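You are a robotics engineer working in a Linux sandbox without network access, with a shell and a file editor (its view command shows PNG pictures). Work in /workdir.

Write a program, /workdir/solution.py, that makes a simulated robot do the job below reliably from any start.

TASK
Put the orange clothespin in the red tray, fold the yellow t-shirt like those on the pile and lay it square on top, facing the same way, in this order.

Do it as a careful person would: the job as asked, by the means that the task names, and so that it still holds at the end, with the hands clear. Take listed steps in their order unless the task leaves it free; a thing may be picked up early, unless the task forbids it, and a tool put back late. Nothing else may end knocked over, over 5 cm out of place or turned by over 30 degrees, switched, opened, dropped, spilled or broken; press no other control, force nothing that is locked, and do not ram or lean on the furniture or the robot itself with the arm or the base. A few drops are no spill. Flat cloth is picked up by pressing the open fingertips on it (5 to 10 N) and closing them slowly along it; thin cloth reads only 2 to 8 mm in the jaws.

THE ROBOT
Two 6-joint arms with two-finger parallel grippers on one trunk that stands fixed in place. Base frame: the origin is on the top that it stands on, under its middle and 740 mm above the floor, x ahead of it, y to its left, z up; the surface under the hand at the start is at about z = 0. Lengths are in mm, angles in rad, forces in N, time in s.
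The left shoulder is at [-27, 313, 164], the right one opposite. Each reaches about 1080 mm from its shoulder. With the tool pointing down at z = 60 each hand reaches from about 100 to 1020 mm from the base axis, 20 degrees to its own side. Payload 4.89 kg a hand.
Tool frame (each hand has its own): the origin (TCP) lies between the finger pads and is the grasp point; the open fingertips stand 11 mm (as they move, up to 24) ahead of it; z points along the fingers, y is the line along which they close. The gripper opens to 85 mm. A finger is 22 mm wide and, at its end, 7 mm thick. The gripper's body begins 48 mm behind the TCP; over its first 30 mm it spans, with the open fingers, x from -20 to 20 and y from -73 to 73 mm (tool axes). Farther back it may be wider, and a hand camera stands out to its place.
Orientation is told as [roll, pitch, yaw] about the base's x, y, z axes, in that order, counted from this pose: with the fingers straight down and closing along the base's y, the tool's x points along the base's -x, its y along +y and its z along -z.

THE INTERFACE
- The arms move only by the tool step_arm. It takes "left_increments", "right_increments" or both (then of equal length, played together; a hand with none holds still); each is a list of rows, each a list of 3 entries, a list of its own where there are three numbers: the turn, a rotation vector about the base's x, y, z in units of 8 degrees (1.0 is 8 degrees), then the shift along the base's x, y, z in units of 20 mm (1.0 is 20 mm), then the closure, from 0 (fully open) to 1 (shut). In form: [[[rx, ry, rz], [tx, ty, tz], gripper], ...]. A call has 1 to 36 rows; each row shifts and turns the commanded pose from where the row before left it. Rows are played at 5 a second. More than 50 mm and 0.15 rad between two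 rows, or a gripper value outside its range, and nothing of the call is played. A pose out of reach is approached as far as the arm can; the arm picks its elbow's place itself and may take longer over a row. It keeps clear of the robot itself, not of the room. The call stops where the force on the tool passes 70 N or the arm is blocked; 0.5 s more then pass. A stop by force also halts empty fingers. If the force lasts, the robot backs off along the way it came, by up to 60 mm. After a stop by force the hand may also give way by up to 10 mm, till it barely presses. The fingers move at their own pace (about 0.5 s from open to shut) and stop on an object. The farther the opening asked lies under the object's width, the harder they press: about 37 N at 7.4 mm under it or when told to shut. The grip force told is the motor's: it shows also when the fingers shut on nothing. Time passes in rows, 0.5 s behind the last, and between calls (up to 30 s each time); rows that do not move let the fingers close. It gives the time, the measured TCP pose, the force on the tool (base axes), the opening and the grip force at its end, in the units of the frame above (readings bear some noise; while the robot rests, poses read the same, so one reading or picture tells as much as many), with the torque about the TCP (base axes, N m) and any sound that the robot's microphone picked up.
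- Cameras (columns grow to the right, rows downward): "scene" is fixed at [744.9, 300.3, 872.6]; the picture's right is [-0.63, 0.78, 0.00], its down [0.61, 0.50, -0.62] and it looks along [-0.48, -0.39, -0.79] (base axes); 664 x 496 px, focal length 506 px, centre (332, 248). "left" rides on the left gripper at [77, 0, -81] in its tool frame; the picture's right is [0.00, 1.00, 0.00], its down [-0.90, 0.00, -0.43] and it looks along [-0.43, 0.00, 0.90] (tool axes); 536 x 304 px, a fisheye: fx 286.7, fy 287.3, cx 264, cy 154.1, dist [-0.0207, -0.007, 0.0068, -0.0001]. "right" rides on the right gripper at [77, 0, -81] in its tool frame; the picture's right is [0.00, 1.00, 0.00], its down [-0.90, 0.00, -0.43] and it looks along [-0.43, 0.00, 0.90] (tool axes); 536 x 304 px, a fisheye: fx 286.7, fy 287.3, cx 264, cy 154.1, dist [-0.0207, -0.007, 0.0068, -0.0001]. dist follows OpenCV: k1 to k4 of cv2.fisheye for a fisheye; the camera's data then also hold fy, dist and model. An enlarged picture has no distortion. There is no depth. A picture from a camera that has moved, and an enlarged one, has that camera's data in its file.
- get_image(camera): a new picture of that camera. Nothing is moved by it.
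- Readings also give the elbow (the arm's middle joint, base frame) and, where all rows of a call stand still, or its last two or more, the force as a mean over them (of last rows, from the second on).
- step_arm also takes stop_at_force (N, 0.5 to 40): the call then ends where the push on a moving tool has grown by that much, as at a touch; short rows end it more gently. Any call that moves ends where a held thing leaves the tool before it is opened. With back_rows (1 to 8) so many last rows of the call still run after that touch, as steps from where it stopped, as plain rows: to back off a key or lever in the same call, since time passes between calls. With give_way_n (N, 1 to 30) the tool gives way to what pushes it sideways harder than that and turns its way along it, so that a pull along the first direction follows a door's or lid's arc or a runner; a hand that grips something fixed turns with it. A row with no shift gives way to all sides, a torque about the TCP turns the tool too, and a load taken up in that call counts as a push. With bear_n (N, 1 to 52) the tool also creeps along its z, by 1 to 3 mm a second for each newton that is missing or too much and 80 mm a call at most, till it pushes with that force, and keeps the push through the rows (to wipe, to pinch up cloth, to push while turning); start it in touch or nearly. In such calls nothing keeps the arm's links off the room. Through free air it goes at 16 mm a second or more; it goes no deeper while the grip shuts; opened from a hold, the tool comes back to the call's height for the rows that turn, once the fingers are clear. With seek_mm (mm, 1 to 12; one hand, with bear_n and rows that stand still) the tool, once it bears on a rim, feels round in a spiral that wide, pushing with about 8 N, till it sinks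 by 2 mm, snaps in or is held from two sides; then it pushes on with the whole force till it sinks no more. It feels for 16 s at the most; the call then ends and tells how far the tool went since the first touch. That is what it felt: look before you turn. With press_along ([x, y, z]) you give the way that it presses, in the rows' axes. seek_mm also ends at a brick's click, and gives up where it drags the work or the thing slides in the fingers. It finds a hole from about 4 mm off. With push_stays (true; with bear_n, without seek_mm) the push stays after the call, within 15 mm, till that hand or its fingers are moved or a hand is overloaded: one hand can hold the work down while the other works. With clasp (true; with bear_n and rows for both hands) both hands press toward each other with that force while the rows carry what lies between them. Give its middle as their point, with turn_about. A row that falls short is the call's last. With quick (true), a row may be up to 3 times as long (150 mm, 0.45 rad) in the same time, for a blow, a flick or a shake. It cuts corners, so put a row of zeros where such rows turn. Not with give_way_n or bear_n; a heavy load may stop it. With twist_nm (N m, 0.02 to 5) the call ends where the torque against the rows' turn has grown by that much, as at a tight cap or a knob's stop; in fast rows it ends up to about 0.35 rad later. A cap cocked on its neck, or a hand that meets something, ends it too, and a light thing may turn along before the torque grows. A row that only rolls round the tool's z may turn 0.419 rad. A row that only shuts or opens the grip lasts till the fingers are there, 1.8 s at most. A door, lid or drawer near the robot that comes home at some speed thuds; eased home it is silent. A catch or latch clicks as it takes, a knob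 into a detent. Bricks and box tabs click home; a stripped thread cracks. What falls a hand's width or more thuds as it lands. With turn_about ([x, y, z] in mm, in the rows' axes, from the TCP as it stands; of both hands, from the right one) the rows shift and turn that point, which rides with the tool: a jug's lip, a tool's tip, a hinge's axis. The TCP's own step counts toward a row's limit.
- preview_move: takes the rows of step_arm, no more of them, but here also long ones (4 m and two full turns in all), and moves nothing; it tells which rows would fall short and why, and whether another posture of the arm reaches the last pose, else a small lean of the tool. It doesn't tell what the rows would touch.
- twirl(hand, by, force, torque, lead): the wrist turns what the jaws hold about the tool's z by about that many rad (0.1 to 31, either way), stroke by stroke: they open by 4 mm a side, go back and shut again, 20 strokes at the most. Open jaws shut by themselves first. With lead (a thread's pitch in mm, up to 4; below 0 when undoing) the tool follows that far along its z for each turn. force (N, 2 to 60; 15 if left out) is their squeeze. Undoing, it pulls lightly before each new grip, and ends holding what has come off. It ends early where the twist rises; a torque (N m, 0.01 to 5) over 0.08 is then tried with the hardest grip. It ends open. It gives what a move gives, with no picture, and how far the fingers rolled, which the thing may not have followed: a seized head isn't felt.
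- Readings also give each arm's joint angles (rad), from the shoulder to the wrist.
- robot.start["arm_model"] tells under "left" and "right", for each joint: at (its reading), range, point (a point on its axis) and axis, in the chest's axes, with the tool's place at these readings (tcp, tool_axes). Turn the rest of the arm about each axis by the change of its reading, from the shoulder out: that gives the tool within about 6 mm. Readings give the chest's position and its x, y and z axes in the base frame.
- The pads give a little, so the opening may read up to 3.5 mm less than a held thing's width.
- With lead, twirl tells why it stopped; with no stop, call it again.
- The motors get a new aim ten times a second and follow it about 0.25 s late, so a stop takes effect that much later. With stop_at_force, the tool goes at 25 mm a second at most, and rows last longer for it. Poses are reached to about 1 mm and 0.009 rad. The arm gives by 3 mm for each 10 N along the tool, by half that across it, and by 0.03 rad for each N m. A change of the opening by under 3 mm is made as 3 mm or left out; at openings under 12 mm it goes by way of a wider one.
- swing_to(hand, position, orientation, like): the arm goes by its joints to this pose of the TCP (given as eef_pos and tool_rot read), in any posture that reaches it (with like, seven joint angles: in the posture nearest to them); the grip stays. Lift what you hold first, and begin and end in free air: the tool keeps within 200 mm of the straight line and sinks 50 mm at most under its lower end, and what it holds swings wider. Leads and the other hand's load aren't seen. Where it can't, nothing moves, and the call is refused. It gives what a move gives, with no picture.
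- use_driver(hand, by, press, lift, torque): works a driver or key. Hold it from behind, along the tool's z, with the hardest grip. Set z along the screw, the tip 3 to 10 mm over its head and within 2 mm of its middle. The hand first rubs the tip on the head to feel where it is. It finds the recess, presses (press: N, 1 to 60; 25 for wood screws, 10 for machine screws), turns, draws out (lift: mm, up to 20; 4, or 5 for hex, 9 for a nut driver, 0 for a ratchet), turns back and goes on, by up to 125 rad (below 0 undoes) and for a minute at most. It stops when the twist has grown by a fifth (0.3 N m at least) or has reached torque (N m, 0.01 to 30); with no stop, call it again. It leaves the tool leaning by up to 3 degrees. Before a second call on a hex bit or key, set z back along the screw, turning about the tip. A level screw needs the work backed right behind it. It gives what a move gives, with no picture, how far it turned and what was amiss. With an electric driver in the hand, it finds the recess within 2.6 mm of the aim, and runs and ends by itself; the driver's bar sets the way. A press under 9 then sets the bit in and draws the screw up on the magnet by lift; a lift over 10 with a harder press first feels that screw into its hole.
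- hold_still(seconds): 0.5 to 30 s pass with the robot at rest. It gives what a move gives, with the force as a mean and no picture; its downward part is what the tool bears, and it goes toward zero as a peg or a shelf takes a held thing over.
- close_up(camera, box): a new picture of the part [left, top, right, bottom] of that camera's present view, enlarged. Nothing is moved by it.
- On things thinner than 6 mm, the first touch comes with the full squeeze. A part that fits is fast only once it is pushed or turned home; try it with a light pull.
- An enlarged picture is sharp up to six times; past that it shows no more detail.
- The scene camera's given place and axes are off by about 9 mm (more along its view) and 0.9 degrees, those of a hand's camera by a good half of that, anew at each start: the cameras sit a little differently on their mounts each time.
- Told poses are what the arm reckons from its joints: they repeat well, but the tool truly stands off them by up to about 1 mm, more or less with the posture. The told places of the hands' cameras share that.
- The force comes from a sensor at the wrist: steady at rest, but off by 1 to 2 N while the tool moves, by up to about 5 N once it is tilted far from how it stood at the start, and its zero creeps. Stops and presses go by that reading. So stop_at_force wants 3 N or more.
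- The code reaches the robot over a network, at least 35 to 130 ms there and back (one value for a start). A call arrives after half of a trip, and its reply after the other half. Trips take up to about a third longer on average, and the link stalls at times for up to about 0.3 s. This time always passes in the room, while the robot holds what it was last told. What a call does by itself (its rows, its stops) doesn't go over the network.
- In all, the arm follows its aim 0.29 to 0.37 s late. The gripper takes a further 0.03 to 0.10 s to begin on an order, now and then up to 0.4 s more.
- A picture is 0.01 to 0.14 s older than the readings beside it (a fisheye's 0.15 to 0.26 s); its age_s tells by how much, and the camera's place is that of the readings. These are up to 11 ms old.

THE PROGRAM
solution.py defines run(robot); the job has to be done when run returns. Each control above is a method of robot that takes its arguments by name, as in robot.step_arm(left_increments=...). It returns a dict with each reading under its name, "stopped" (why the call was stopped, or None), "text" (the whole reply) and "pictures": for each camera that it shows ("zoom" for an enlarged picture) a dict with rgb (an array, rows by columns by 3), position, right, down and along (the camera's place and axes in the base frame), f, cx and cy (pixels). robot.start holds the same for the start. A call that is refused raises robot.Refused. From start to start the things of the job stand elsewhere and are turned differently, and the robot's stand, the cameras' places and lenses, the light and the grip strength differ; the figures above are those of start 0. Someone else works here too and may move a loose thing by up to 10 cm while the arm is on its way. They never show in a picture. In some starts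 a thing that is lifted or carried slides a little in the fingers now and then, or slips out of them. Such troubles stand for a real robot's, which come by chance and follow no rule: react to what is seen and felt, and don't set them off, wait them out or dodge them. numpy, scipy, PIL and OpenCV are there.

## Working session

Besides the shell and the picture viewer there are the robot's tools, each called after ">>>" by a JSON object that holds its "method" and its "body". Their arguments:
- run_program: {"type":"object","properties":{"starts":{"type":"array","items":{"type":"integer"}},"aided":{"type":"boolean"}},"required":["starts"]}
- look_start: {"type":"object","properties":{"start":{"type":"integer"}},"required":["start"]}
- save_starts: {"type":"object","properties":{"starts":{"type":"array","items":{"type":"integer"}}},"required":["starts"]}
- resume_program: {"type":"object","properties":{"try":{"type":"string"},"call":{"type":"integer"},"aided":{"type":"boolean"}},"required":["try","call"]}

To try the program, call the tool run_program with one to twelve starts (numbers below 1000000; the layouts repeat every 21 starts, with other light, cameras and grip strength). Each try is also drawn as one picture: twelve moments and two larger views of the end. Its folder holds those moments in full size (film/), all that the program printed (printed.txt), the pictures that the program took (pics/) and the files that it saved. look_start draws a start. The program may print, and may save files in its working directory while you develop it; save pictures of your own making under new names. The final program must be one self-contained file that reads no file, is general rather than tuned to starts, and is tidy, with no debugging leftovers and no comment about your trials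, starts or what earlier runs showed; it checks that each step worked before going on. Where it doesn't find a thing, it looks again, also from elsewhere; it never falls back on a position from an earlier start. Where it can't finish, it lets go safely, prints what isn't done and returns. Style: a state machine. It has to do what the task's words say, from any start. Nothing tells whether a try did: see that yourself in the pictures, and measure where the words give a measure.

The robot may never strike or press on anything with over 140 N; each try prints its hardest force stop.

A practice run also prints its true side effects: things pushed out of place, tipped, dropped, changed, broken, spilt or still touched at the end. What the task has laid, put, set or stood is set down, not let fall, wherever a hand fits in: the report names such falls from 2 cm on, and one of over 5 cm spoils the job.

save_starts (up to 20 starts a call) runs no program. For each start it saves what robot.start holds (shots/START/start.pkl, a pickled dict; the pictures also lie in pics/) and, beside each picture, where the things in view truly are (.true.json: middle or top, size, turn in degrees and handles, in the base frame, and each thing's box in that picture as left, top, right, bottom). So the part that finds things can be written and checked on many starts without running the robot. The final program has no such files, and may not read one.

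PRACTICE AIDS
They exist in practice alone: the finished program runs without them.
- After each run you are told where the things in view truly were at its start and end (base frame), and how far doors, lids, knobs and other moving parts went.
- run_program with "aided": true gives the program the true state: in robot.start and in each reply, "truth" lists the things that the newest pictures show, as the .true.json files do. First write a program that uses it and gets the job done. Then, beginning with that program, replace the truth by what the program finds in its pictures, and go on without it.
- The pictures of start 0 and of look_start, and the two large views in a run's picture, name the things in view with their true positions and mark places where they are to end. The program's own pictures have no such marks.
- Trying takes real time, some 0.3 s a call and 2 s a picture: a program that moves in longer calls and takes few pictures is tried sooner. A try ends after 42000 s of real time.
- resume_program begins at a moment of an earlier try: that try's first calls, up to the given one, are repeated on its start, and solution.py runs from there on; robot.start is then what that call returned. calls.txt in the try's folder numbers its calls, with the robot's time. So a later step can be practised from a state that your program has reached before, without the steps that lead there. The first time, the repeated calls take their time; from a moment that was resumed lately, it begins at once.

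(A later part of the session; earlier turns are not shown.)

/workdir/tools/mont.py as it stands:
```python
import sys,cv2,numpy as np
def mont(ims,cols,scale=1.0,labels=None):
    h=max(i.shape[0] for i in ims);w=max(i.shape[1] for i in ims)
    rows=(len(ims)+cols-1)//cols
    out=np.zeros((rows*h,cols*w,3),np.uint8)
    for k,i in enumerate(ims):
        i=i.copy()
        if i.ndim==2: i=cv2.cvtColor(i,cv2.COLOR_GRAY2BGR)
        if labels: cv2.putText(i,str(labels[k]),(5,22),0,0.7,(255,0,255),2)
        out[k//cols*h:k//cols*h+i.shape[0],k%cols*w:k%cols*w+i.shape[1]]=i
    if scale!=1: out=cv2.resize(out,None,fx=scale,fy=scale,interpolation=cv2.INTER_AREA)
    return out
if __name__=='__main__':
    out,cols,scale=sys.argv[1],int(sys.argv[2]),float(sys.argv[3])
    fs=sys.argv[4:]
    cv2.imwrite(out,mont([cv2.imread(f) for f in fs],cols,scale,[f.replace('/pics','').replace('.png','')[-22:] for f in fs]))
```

>>> {"method": "run_program", "body": {"starts": [1,3,5,9,11,17,13,10], "aided": true}}

```text
start 1: the program ran to its end; ended at 33 s after 19 calls; force stops 0; side effects: none; picture: runs/005_start1/film.png
truly, at the start (base frame, mm): orange clothespin middle [332.0, 258.0, 19.0], turned -35.0 degrees; red tray inside top [286.0, 151.0, 15.0], turned -89.0 degrees; yellow t-shirt middle [505.0, -483.0, 28.0], its own corners (two of the hem, then the upper outer ends) [[441.0, -474.0, 2.0], [481.0, -557.0, 2.0], [514.0, -580.0, 1.0], [451.0, -408.0, 1.0]], the middle of its top edge [607.0, -490.0, 2.0], 21% lying open; red tray middle [286.0, 151.0, 26.0], turned -89.0 degrees
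truly, at the end (base frame, mm): orange clothespin middle [332.0, 258.0, 19.0], turned -35.0 degrees; red tray inside top [286.0, 151.0, 15.0], turned -89.0 degrees; yellow t-shirt middle [401.0, -206.0, 6.0], its own corners (two of the hem, then the upper outer ends) [[575.0, -39.0, 2.0], [577.0, -363.0, 7.0], [317.0, -426.0, 6.0], [344.0, 8.0, 1.0]], the middle of its top edge [456.0, -220.0, 10.0], 66% lying open; red tray middle [286.0, 151.0, 26.0], turned -89.0 degrees; canning lid middle [480.0, 680.0, 211.0], turned -10.0 degrees; canning lid middle [380.0, 680.0, 211.0], turned -10.0 degrees; new apple sauce jar middle [480.0, 680.0, 157.0], turned -10.0 degrees; empty can middle [565.0, 670.0, 161.0], turned 10.0 degrees; new plum jam jar middle [380.0, 680.0, 157.0], turned -10.0 degrees

start 3: the program crashed; ended at 19 s after 12 calls; force stops 0; side effects: wj tee is still touched; picture: runs/005_start3/film.png
truly, at the start (base frame, mm): orange clothespin middle [280.0, 365.0, 8.0], turned 152.0 degrees; red tray inside top [318.0, 188.0, 15.0], turned 160.0 degrees; yellow t-shirt middle [496.0, -462.0, 28.0], its own corners (two of the hem, then the upper outer ends) [[431.0, -450.0, 2.0], [468.0, -534.0, 2.0], [501.0, -558.0, 1.0], [444.0, -384.0, 1.0]], the middle of its top edge [597.0, -473.0, 2.0], 20% lying open; canning lid middle [480.0, 680.0, 211.0], turned -10.0 degrees; canning lid middle [380.0, 680.0, 211.0], turned -10.0 degrees; empty can middle [565.0, 670.0, 161.0], turned 10.0 degrees; new apple sauce jar middle [480.0, 680.0, 157.0], turned -10.0 degrees; new plum jam jar middle [380.0, 680.0, 157.0], turned -10.0 degrees; empty can middle [640.0, 670.0, 161.0], turned -30.0 degrees; empty can middle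 [640.0, 755.0, 161.0], turned 50.0 degrees
truly, at the end (base frame, mm): orange clothespin middle [280.0, 365.0, 8.0], turned 152.0 degrees; red tray inside top [318.0, 188.0, 15.0], turned 160.0 degrees; yellow t-shirt middle [321.0, -141.0, 406.0], its own corners (two of the hem, then the upper outer ends) [[295.0, -81.0, 279.0], [293.0, -147.0, 302.0], [330.0, -395.0, 458.0], [321.0, -2.0, 435.0]], the middle of its top edge [367.0, -202.0, 303.0], 19% lying open
Traceback (most recent call last):
  File "solution.py", line 133, in run
    go(line((330, 480), (330, L + 10), 5) + line((330, L + 10), (720, 40), 14))
    ~~^^^^^^^^^^^^^^^^^^^^^^^^^^^^^^^^^^^^^^^^^^^^^^^^^^^^^^^^^^^^^^^^^^^^^^^^^
  File "solution.py", line 128, in go
    return d.path(left=[([x, y0 + h, z], oB, 1.0) for x, z in pts], right=[([x, y0 - h, z], oA, 1.0) for x, z in pts], **kw)
           ~~~~~~^^^^^^^^^^^^^^^^^^^^^^^^^^^^^^^^^^^^^^^^^^^^^^^^^^^^^^^^^^^^^^^^^^^^^^^^^^^^^^^^^^^^^^^^^^^^^^^^^^^^^^^^^^^
  File "solution.py", line 82, in path
    return s.upd(s.r.step_arm(**{h + "_increments": v for h, v in rows.items()}, **kw))
                 ~~~~~~~~~~~~^^^^^^^^^^^^^^^^^^^^^^^^^^^^^^^^^^^^^^^^^^^^^^^^^^^^^^^^^
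Refused: row 1 steps farther than a row can; nothing moved

start 5: the program crashed; ended at 24 s after 13 calls; force stops 0; side effects: wj tee is still touched; picture: runs/005_start5/film.png
truly, at the start (base frame, mm): orange clothespin middle [294.0, 262.0, 19.0], turned -108.0 degrees; red tray inside top [288.0, 155.0, 15.0], turned -90.0 degrees; yellow t-shirt middle [513.0, -473.0, 28.0], its own corners (two of the hem, then the upper outer ends) [[451.0, -452.0, 2.0], [475.0, -540.0, 2.0], [505.0, -569.0, 1.0], [473.0, -388.0, 1.0]], the middle of its top edge [612.0, -498.0, 2.0], 21% lying open; red tray middle [288.0, 155.0, 26.0], turned -90.0 degrees
truly, at the end (base frame, mm): orange clothespin middle [294.0, 262.0, 19.0], turned -108.0 degrees; red tray inside top [288.0, 155.0, 15.0], turned -90.0 degrees; yellow t-shirt middle [367.0, -441.0, 206.0], its own corners (two of the hem, then the upper outer ends) [[300.0, -402.0, 2.0], [317.0, -504.0, 153.0], [380.0, -449.0, 470.0], [422.0, -437.0, 2.0]], the middle of its top edge [360.0, -526.0, 237.0], 10% lying open
Traceback (most recent call last):
  File "solution.py", line 136, in run
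    go([(480, L + 50), (620, L + 60), (720, L + 20), (690, L - 110), (590, L - 210), (480, 90), (400, 50), (360, 40), (330, 40)], quick=True)
    ~~^^^^^^^^^^^^^^^^^^^^^^^^^^^^^^^^^^^^^^^^^^^^^^^^^^^^^^^^^^^^^^^^^^^^^^^^^^^^^^^^^^^^^^^^^^^^^^^^^^^^^^^^^^^^^^^^^^^^^^^^^^^^^^^^^^^^^^^
  File "solution.py", line 128, in go
    return d.path(left=[([x, y0 + h, z], oB, 1.0) for x, z in pts], right=[([x, y0 - h, z], oA, 1.0) for x, z in pts], **kw)
           ~~~~~~^^^^^^^^^^^^^^^^^^^^^^^^^^^^^^^^^^^^^^^^^^^^^^^^^^^^^^^^^^^^^^^^^^^^^^^^^^^^^^^^^^^^^^^^^^^^^^^^^^^^^^^^^^^
  File "solution.py", line 82, in path
    return s.upd(s.r.step_arm(**{h + "_increments": v for h, v in rows.items()}, **kw))
                 ~~~~~~~~~~~~^^^^^^^^^^^^^^^^^^^^^^^^^^^^^^^^^^^^^^^^^^^^^^^^^^^^^^^^^
Refused: row 6 steps farther than a row can; nothing moved

start 9: the program ran to its end; ended at 39 s after 19 calls; force stops 0; side effects: none; picture: runs/005_start9/film.png
truly, at the start (base frame, mm): orange clothespin middle [353.0, 222.0, 8.0], turned -176.0 degrees; red tray inside top [282.0, 125.0, 15.0], turned -93.0 degrees; yellow t-shirt middle [496.0, -509.0, 28.0], its own corners (two of the hem, then the upper outer ends) [[431.0, -500.0, 2.0], [471.0, -583.0, 2.0], [505.0, -605.0, 1.0], [441.0, -433.0, 1.0]], the middle of its top edge [597.0, -516.0, 2.0], 20% lying open; red tray middle [282.0, 125.0, 26.0], turned -93.0 degrees
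truly, at the end (base frame, mm): orange clothespin middle [353.0, 222.0, 8.0], turned -176.0 degrees; red tray inside top [282.0, 125.0, 15.0], turned -93.0 degrees; yellow t-shirt middle [394.0, -186.0, 6.0], its own corners (two of the hem, then the upper outer ends) [[576.0, -25.0, 2.0], [562.0, -351.0, 8.0], [305.0, -408.0, 7.0], [333.0, 9.0, 13.0]], the middle of its top edge [443.0, -203.0, 6.0], 65% lying open; red tray middle [282.0, 125.0, 26.0], turned -93.0 degrees; new apple sauce jar middle [480.0, 680.0, 157.0], turned -10.0 degrees; empty can middle [565.0, 670.0, 161.0], turned 10.0 degrees; new plum jam jar middle [380.0, 680.0, 157.0], turned -10.0 degrees

start 11: the program ran to its end; ended at 31 s after 19 calls; force stops 0; side effects: none; picture: runs/005_start11/film.png
truly, at the start (base frame, mm): orange clothespin middle [283.0, 317.0, 15.0], turned -129.0 degrees; red tray inside top [309.0, 174.0, 15.0], turned 175.0 degrees; yellow t-shirt middle [493.0, -485.0, 28.0], its own corners (two of the hem, then the upper outer ends) [[428.0, -485.0, 2.0], [479.0, -561.0, 2.0], [516.0, -579.0, 1.0], [428.0, -418.0, 1.0]], the middle of its top edge [595.0, -477.0, 2.0], 21% lying open; red tray middle [309.0, 174.0, 26.0], turned 175.0 degrees
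truly, at the end (base frame, mm): orange clothespin middle [283.0, 317.0, 15.0], turned -129.0 degrees; red tray inside top [309.0, 174.0, 15.0], turned 175.0 degrees; yellow t-shirt middle [642.0, -192.0, 7.0], its own corners (two of the hem, then the upper outer ends) [[458.0, -32.0, 2.0], [468.0, -349.0, 10.0], [717.0, -419.0, 1.0], [696.0, 26.0, 11.0]], the middle of its top edge [613.0, -213.0, 2.0], 69% lying open; red tray middle [309.0, 174.0, 26.0], turned 175.0 degrees; canning lid middle [480.0, 680.0, 211.0], turned -10.0 degrees; canning lid middle [380.0, 680.0, 211.0], turned -10.0 degrees; new apple sauce jar middle [480.0, 680.0, 157.0], turned -10.0 degrees; empty can middle [565.0, 670.0, 161.0], turned 10.0 degrees; new plum jam jar middle [380.0, 680.0, 157.0], turned -10.0 degrees
truly, parts that move: fabric dyes drawer slides from 0 (shut) to 241 (open) mm: 0 at the start, 0 to 0 on the way, 0 at the end; cedar blocks drawer slides from 0 (shut) to 241 (open) mm: 0 at the start, 0 to 0 on the way, 0 at the end

start 17: the program ran to its end; ended at 22 s after 12 calls; force stops 0; side effects: wj tee is still touched; picture: runs/005_start17/film.png
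truly, at the start (base frame, mm): orange clothespin middle [301.0, 363.0, 8.0], turned -174.0 degrees; red tray inside top [339.0, 190.0, 15.0], turned 85.0 degrees; yellow t-shirt middle [502.0, -462.0, 28.0], its own corners (two of the hem, then the upper outer ends) [[437.0, -458.0, 2.0], [483.0, -537.0, 2.0], [519.0, -557.0, 1.0], [442.0, -391.0, 1.0]], the middle of its top edge [604.0, -461.0, 2.0], 20% lying open; empty can middle [565.0, 670.0, 161.0], turned 10.0 degrees; canning lid middle [480.0, 680.0, 211.0], turned -10.0 degrees; empty can middle [640.0, 670.0, 161.0], turned -30.0 degrees; new apple sauce jar middle [480.0, 680.0, 157.0], turned -10.0 degrees; canning lid middle [380.0, 680.0, 211.0], turned -10.0 degrees; empty can middle [640.0, 755.0, 161.0], turned 50.0 degrees; new plum jam jar middle [380.0, 680.0, 157.0], turned -10.0 degrees
truly, at the end (base frame, mm): orange clothespin middle [301.0, 363.0, 8.0], turned -174.0 degrees; red tray inside top [339.0, 190.0, 15.0], turned 85.0 degrees; yellow t-shirt middle [447.0, -270.0, 369.0], its own corners (two of the hem, then the upper outer ends) [[407.0, -281.0, 150.0], [423.0, -333.0, 319.0], [451.0, -267.0, 619.0], [456.0, -260.0, 164.0]], the middle of its top edge [539.0, -279.0, 391.0], 9% lying open; red tray middle [339.0, 190.0, 26.0], turned 85.0 degrees

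start 13: the program ran to its end; ended at 23 s after 12 calls; force stops 0; side effects: wj tee is still touched; picture: runs/005_start13/film.png
truly, at the start (base frame, mm): orange clothespin middle [257.0, 260.0, 19.0], turned 172.0 degrees; red tray inside top [368.0, 240.0, 11.0], turned 62.0 degrees; yellow t-shirt middle [474.0, -429.0, 28.0], its own corners (two of the hem, then the upper outer ends) [[413.0, -406.0, 2.0], [434.0, -495.0, 2.0], [462.0, -525.0, 1.0], [438.0, -343.0, 1.0]], the middle of its top edge [572.0, -458.0, 2.0], 20% lying open; red tray middle [369.0, 240.0, 22.0], turned 62.0 degrees
truly, at the end (base frame, mm): orange clothespin middle [257.0, 260.0, 19.0], turned 172.0 degrees; red tray inside top [368.0, 240.0, 11.0], turned 62.0 degrees; yellow t-shirt middle [450.0, -280.0, 417.0], its own corners (two of the hem, then the upper outer ends) [[442.0, -269.0, 193.0], [456.0, -308.0, 230.0], [487.0, -241.0, 442.0], [419.0, -234.0, 348.0]], the middle of its top edge [452.0, -255.0, 600.0], 10% lying open; red tray middle [369.0, 240.0, 22.0], turned 62.0 degrees

start 10: the program ran to its end; ended at 31 s after 20 calls; force stops 0; side effects: none; picture: runs/005_start10/film.png
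truly, at the start (base frame, mm): orange clothespin middle [345.0, 330.0, 15.0], turned 147.0 degrees; red tray inside top [333.0, 203.0, 15.0], turned 14.0 degrees; yellow t-shirt middle [461.0, -454.0, 28.0], its own corners (two of the hem, then the upper outer ends) [[396.0, -455.0, 2.0], [449.0, -530.0, 2.0], [485.0, -548.0, 1.0], [395.0, -388.0, 1.0]], the middle of its top edge [563.0, -445.0, 2.0], 20% lying open; red tray middle [333.0, 203.0, 26.0], turned 14.0 degrees
truly, at the end (base frame, mm): orange clothespin middle [345.0, 330.0, 15.0], turned 147.0 degrees; red tray inside top [333.0, 203.0, 15.0], turned 14.0 degrees; yellow t-shirt middle [404.0, -199.0, 6.0], its own corners (two of the hem, then the upper outer ends) [[562.0, -17.0, 4.0], [553.0, -310.0, 2.0], [323.0, -437.0, 7.0], [345.0, 4.0, 1.0]], the middle of its top edge [449.0, -218.0, 6.0], 66% lying open; red tray middle [333.0, 203.0, 26.0], turned 14.0 degrees; canning lid middle [480.0, 680.0, 211.0], turned -10.0 degrees; canning lid middle [380.0, 680.0, 211.0], turned -10.0 degrees; new apple sauce jar middle [480.0, 680.0, 157.0], turned -10.0 degrees; empty can middle [565.0, 670.0, 161.0], turned 10.0 degrees; new plum jam jar middle [380.0, 680.0, 157.0], turned -10.0 degrees
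```

```bash
cd /workdir; for i in 1 3 5 9 11 10 17 13; do echo == $i; cut -c1-230 runs/005_start$i/log.txt; done; ls runs/005_start1/pics | grep png
```

```text
== 1
[0] back
[20] down t 5.4 l: p[428, -409, 23] F[0.6, -0.1, 0.3] w65.2 r: p[528, -585, 22] F[0.0, 0.5, 0.4] w65.2
[308] closed t 14.0 l: p[429, -410, 27] F[2.0, -0.6, 6.7] w4.9 r: p[528, -586, 26] F[0.5, -1.8, 6.0] w3.6
[418] up t 17.8 l: p[599, -30, 476] F[0.7, -1.0, 0.0] w4.3 r: p[599, -410, 477] F[0.1, 0.4, 0.3] w3.2
[422] up own [[577, -52, 181], [603, -366, 185], [599, -386, 463], [587, -33, 435]] neck [622, -224, 296] open 0.18 top 491.0 corners [[599, -413, 462], [599, -413, 462], [600, -19, 463], [594, -21, 445]]
[495] STOP stopped in row 2 (right hand): the force on the tool changed by as much as was asked; the commanded pose now lies on the row's line, as far along as the tool got
[495] spread t 21.3 l: p[600, 25, 478] F[0.8, -4.1, -0.8] w4.3 r: p[600, -464, 478] F[0.1, 3.8, 0.3] w3.2
[505] spread own [[585, -49, 207], [582, -351, 206], [599, -441, 464], [588, 23, 437]] neck [626, -219, 351] open 0.15 top 479.0 corners [[599, -465, 465], [599, -465, 465], [601, 36, 465], [588, 23, 437]]
[589] laid t 26.3 l: p[329, 16, 40] F[0.3, -1.6, -0.5] w4.3 r: p[330, -457, 41] F[0.6, 2.2, 1.2] w3.2
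[592] laid own [[575, -40, 2], [578, -363, 7], [330, -434, 27], [340, 10, 1]] neck [447, -221, 23] open 0.6 top 42.0 corners [[330, -458, 28], [578, -363, 7], [575, -40, 2], [330, 27, 27]]
[625] end own [[575, -39, 2], [577, -363, 7], [317, -426, 6], [344, 8, 1]] neck [456, -220, 10] open 0.66 top 30.0 corners [[307, -438, 2], [577, -363, 7], [575, -39, 2], [299, 0, 14]]
[625] end t 32.3 l: p[450, 300, 351] F[0.3, -0.4, -1.0] w42.5 r: p[515, -221, 514] F[-1.0, 0.0, -0.2] w85.1
== 3
[0] fwd
[30] down t 8.8 l: p[421, -385, 22] F[-1.2, 0.4, 0.3] w65.2 r: p[515, -566, 21] F[-0.6, 0.3, 0.0] w65.2
[164] closed t 13.1 l: p[423, -386, 27] F[0.4, -0.8, 6.8] w4.3 r: p[515, -566, 26] F[-2.6, -1.4, 8.2] w2.9
[267] up t 16.4 l: p[329, -30, 475] F[-2.3, -7.5, -1.0] w4.0 r: p[330, -407, 476] F[0.2, 7.2, -1.1] w2.9
[270] up own [[294, -58, 281], [297, -150, 314], [330, -381, 458], [329, -13, 433]] neck [350, -196, 289] open 0.17 top 480.0 corners [[330, -399, 456], [330, -399, 456], [344, -25, 426], [280, -4, 417]]
[323] STOP stopped in row 1 (left hand): the force on the tool changed by as much as was asked; the commanded pose now lies on the row's line, as far along as the tool got
[323] spread t 18.3 l: p[328, -14, 476] F[-2.1, -6.7, -0.9] w3.6 r: p[330, -421, 477] F[0.3, 7.1, -1.2] w2.9
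[334] spread own [[295, -80, 279], [291, -147, 302], [330, -395, 458], [321, -2, 435]] neck [367, -202, 302] open 0.19 top 476.0 corners [[330, -413, 457], [330, -413, 457], [333, -4, 433], [258, -38, 344]]
== 5
[0] fling
[29] down t 5.3 l: p[451, -386, 23] F[0.3, 0.2, 1.7] w65.1 r: p[518, -578, 22] F[0.4, -0.4, 0.4] w65.1
[290] closed t 14.0 l: p[451, -387, 27] F[2.2, 0.2, 6.2] w5.3 r: p[517, -578, 26] F[-1.5, 0.9, 8.2] w3.1
[394] up t 17.6 l: p[599, -29, 476] F[0.6, -0.4, 0.3] w4.7 r: p[599, -410, 478] F[-0.3, -0.3, -1.1] w3.1
[397] up own [[600, -24, 185], [613, -330, 157], [599, -386, 461], [588, -38, 436]] neck [620, -216, 296] open 0.2 top 479.0 corners [[600, -405, 465], [600, -405, 465], [599, -18, 462], [590, -24, 445]]
[466] STOP stopped in row 3 (right hand): the force on the tool changed by as much as was asked; the commanded pose now lies on the row's line, as far along as the tool got
[466] spread t 21.6 l: p[600, 40, 478] F[0.2, -0.1, 1.1] w0.0 r: p[600, -481, 478] F[0.6, -1.0, -0.6] w3.1
[473] spread own [[537, -667, 33], [581, -629, 189], [599, -457, 461], [689, -586, 20]] neck [592, -566, 243] open 0.17 top 471.0 corners [[535, -668, 43], [691, -579, 21], [605, -448, 441], [485, -578, 122]]
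== 9
[0] back2
[27] down t 5.4 l: p[420, -435, 23] F[-0.2, 0.8, 0.6] w65.4 r: p[519, -612, 21] F[-0.5, -0.1, 0.8] w65.4
[481] closed t 21.5 l: p[420, -435, 27] F[0.3, -0.5, 6.9] w4.2 r: p[519, -611, 26] F[-1.9, 0.7, 6.6] w4.2
[576] up t 25.3 l: p[599, -30, 475] F[0.2, -0.2, 0.6] w3.4 r: p[600, -410, 478] F[-2.9, -0.6, 1.1] w4.2
[577] up own [[631, -35, 187], [605, -347, 172], [600, -382, 473], [599, -49, 452]] neck [624, -223, 300] open 0.19 top 486.0 corners [[600, -404, 477], [600, -404, 477], [631, -35, 187], [598, -25, 453]]
[644] STOP stopped in row 2 (right hand): the force on the tool changed by as much as was asked; the commanded pose now lies on the row's line, as far along as the tool got
[644] spread t 28.8 l: p[599, 30, 478] F[0.0, -3.0, 0.7] w3.4 r: p[600, -469, 479] F[-2.5, 2.8, 1.6] w4.2
[650] spread own [[586, -40, 212], [581, -336, 210], [599, -441, 474], [599, 10, 455]] neck [619, -217, 360] open 0.13 top 485.0 corners [[600, -462, 471], [600, -462, 471], [600, 35, 464], [598, 34, 456]]
[710] laid t 33.5 l: p[330, 22, 40] F[0.5, -1.3, 0.8] w3.4 r: p[330, -462, 40] F[-2.5, 0.5, 1.8] w4.2
[711] laid own [[567, -29, 2], [572, -352, 9], [329, -434, 36], [329, 2, 18]] neck [437, -216, 14] open 0.59 top 47.0 corners [[330, -455, 32], [572, -352, 9], [567, -29, 2], [328, 26, 18]]
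[736] end own [[576, -25, 2], [562, -351, 8], [305, -408, 7], [333, 9, 13]] neck [443, -203, 6] open 0.65 top 28.0 corners [[562, -351, 8], [576, -25, 2], [308, 24, 7], [293, -416, 3]]
[736] end t 39.1 l: p[451, 301, 350] F[0.4, 0.2, -0.2] w42.9 r: p[515, -220, 514] F[0.5, -0.1, 0.3] w85.1
== 11
[0] fwd2
[30] down t 5.4 l: p[406, -423, 22] F[1.8, 0.1, 2.3] w65.1 r: p[530, -583, 21] F[0.3, 1.3, -0.1] w65.1
[316] closed t 13.6 l: p[407, -423, 28] F[1.6, 0.8, 7.0] w4.9 r: p[532, -583, 26] F[1.1, 1.6, 6.6] w4.9
[423] up t 17.1 l: p[330, -30, 476] F[1.4, -0.5, 0.9] w4.3 r: p[329, -410, 477] F[0.7, 0.2, -0.9] w4.3
[425] up own [[328, -44, 186], [318, -348, 182], [329, -383, 472], [319, -41, 436]] neck [351, -232, 302] open 0.19 top 491.0 corners [[329, -407, 467], [329, -406, 475], [330, -21, 460], [323, -28, 444]]
[502] STOP stopped in row 2 (right hand): the force on the tool changed by as much as was asked; the commanded pose now lies on the row's line, as far along as the tool got
[502] spread t 20.6 l: p[330, 30, 478] F[1.1, -2.8, 1.6] w4.3 r: p[329, -469, 477] F[0.7, 3.1, 0.2] w4.3
[507] spread own [[318, -47, 206], [313, -337, 207], [329, -439, 471], [317, 20, 437]] neck [354, -220, 351] open 0.14 top 481.0 corners [[329, -461, 472], [329, -461, 464], [330, 39, 462], [330, 39, 462]]
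[587] laid t 25.3 l: p[721, 22, 40] F[0.6, -1.3, 1.2] w4.3 r: p[721, -462, 40] F[0.4, 0.7, -0.4] w4.3
[589] laid own [[463, -36, 3], [459, -349, 11], [720, -432, 33], [705, 17, 18]] neck [612, -222, 2] open 0.66 top 46.0 corners [[459, -349, 11], [720, -454, 35], [721, 30, 25], [463, -36, 3]]
[627] end own [[458, -32, 2], [468, -349, 10], [717, -419, 1], [696, 26, 11]] neck [613, -213, 2] open 0.69 top 38.0 corners [[468, -349, 10], [751, -417, 8], [736, 30, 7], [458, -32, 2]]
[627] end t 30.9 l: p[450, 300, 350] F[-0.1, -0.4, -0.4] w42.4 r: p[514, -220, 513] F[0.3, 1.3, -1.3] w85.3
== 10
[0] fling2
[20] down t 4.9 l: p[374, -393, 22] F[0.1, 0.1, 1.1] w65.1 r: p[500, -550, 21] F[0.0, 0.8, -0.5] w65.1
[280] closed t 13.2 l: p[374, -393, 28] F[0.7, -0.5, 6.0] w5.2 r: p[501, -551, 26] F[0.7, 1.0, 6.7] w3.8
[383] up t 16.7 l: p[599, -29, 476] F[-0.8, -0.5, -0.1] w4.9 r: p[600, -409, 478] F[0.9, -0.6, -3.3] w3.8
[385] up own [[587, -24, 186], [620, -328, 163], [599, -383, 473], [586, -39, 436]] neck [611, -219, 297] open 0.19 top 484.0 corners [[563, -371, 448], [600, -399, 470], [599, -22, 460], [579, -32, 184]]
[460] STOP stopped in row 3 (right hand): the force on the tool changed by as much as was asked; the commanded pose now lies on the row's line, as far along as the tool got
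[460] spread t 20.4 l: p[599, 35, 478] F[-0.3, -1.4, -0.2] w4.9 r: p[600, -475, 478] F[0.9, 2.6, -3.5] w3.8
[468] spread own [[587, -28, 205], [597, -332, 196], [599, -443, 469], [587, 20, 441]] neck [622, -214, 353] open 0.14 top 477.0 corners [[600, -463, 465], [600, -463, 465], [599, 44, 460], [599, 44, 460]]
[548] laid t 24.9 l: p[331, 27, 41] F[0.2, -0.6, 0.0] w4.9 r: p[330, -466, 40] F[1.7, 0.7, -2.7] w3.8
[549] laid own [[568, -16, 4], [552, -310, 2], [330, -435, 30], [340, 12, 1]] neck [446, -213, 9] open 0.6 top 41.0 corners [[331, -455, 26], [555, -338, 6], [568, -16, 4], [330, 35, 24]]
[570] end own [[562, -17, 4], [553, -310, 2], [323, -437, 7], [345, 4, 1]] neck [449, -218, 6] open 0.66 top 25.0 corners [[316, -450, 5], [557, -339, 5], [562, -17, 4], [299, 4, 9]]
[570] end t 30.3 l: p[449, 300, 350] F[-0.5, 0.1, 0.1] w42.7 r: p[515, -220, 516] F[0.3, 0.0, -0.9] w85.0
== 17
[0] oneA
[19] down t 3.5 l: p[450, 400, 350] F[-0.2, -0.2, 0.4] w85.2 r: p[532, -561, 21] F[0.6, 0.2, 0.6] w65.2
[208] closed t 11.6 l: p[450, 400, 350] F[-0.1, -0.2, 0.4] w85.2 r: p[533, -562, 26] F[-1.7, -0.6, 8.2] w4.0
[300] up t 15.6 l: p[450, 231, 448] F[0.0, -0.8, 0.1] w85.2 r: p[449, -249, 638] F[0.4, 0.4, -0.9] w4.0
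[302] hang own [[481, -179, 154], [428, -162, 322], [449, -234, 617], [460, -240, 167]] neck [375, -238, 387] open 0.1 top 637.0 corners [[506, -261, 219], [513, -188, 292], [417, -165, 322], [371, -268, 341]]
[363] hang own [[409, -214, 153], [366, -251, 322], [435, -251, 620], [450, -251, 168]] neck [424, -329, 390] open 0.1 top 638.0 corners [[452, -339, 345], [491, -222, 220], [420, -180, 292], [365, -262, 323]]
[416] hang own [[407, -281, 150], [422, -333, 319], [451, -267, 619], [456, -261, 164]] neck [540, -279, 392] open 0.09 top 637.0 corners [[431, -339, 320], [551, -266, 442], [498, -225, 269], [381, -254, 288]]
== 13
[0] collar
[4] down t 3.9 l: p[450, 400, 350] F[0.5, -0.4, -0.5] w85.2 r: p[584, -464, 22] F[-0.4, -1.3, 0.2] w65.2
[175] closed t 11.9 l: p[450, 400, 350] F[0.2, -0.3, -0.4] w85.2 r: p[584, -464, 26] F[-1.2, -2.4, 7.9] w5.2
[264] up t 15.6 l: p[450, 230, 449] F[-1.3, 0.0, 0.0] w85.2 r: p[449, -249, 636] F[-0.7, 0.0, -1.0] w5.2
[267] hang own [[457, -194, 203], [441, -160, 243], [410, -246, 447], [484, -250, 354]] neck [451, -235, 599] open 0.12 top 630.0 corners [[475, -263, 424], [509, -143, 248], [424, -131, 266], [362, -254, 456]]
[342] hang own [[429, -241, 200], [389, -252, 237], [453, -293, 448], [467, -218, 356]] neck [443, -251, 601] open 0.11 top 634.0 corners [[440, -345, 457], [480, -283, 333], [426, -187, 357], [343, -230, 254]]
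[410] hang own [[443, -270, 193], [459, -309, 230], [486, -241, 442], [418, -236, 348]] neck [452, -255, 600] open 0.11 top 632.0 corners [[442, -357, 246], [543, -256, 448], [477, -214, 327], [391, -319, 231]]
000_left.png
000_right.png
000_scene.png
007_scene.png
009_scene.png
011_scene.png
012_left.png
013_right.png
015_scene.png
020_scene.png
021_right.png
022_zoom.png
```

```bash
cd /workdir; python3 tools/mont.py view/a.png 3 0.9 runs/005_start1/pics/011_scene.png runs/005_start11/pics/011_scene.png runs/005_start3/pics/*11_scene.png $(for i in 1 11 10; do ls runs/005_start$i/pics/*zoom.png; done) $(ls runs/005_start17/pics/*zoom.png)
```

```text
(no output)
```

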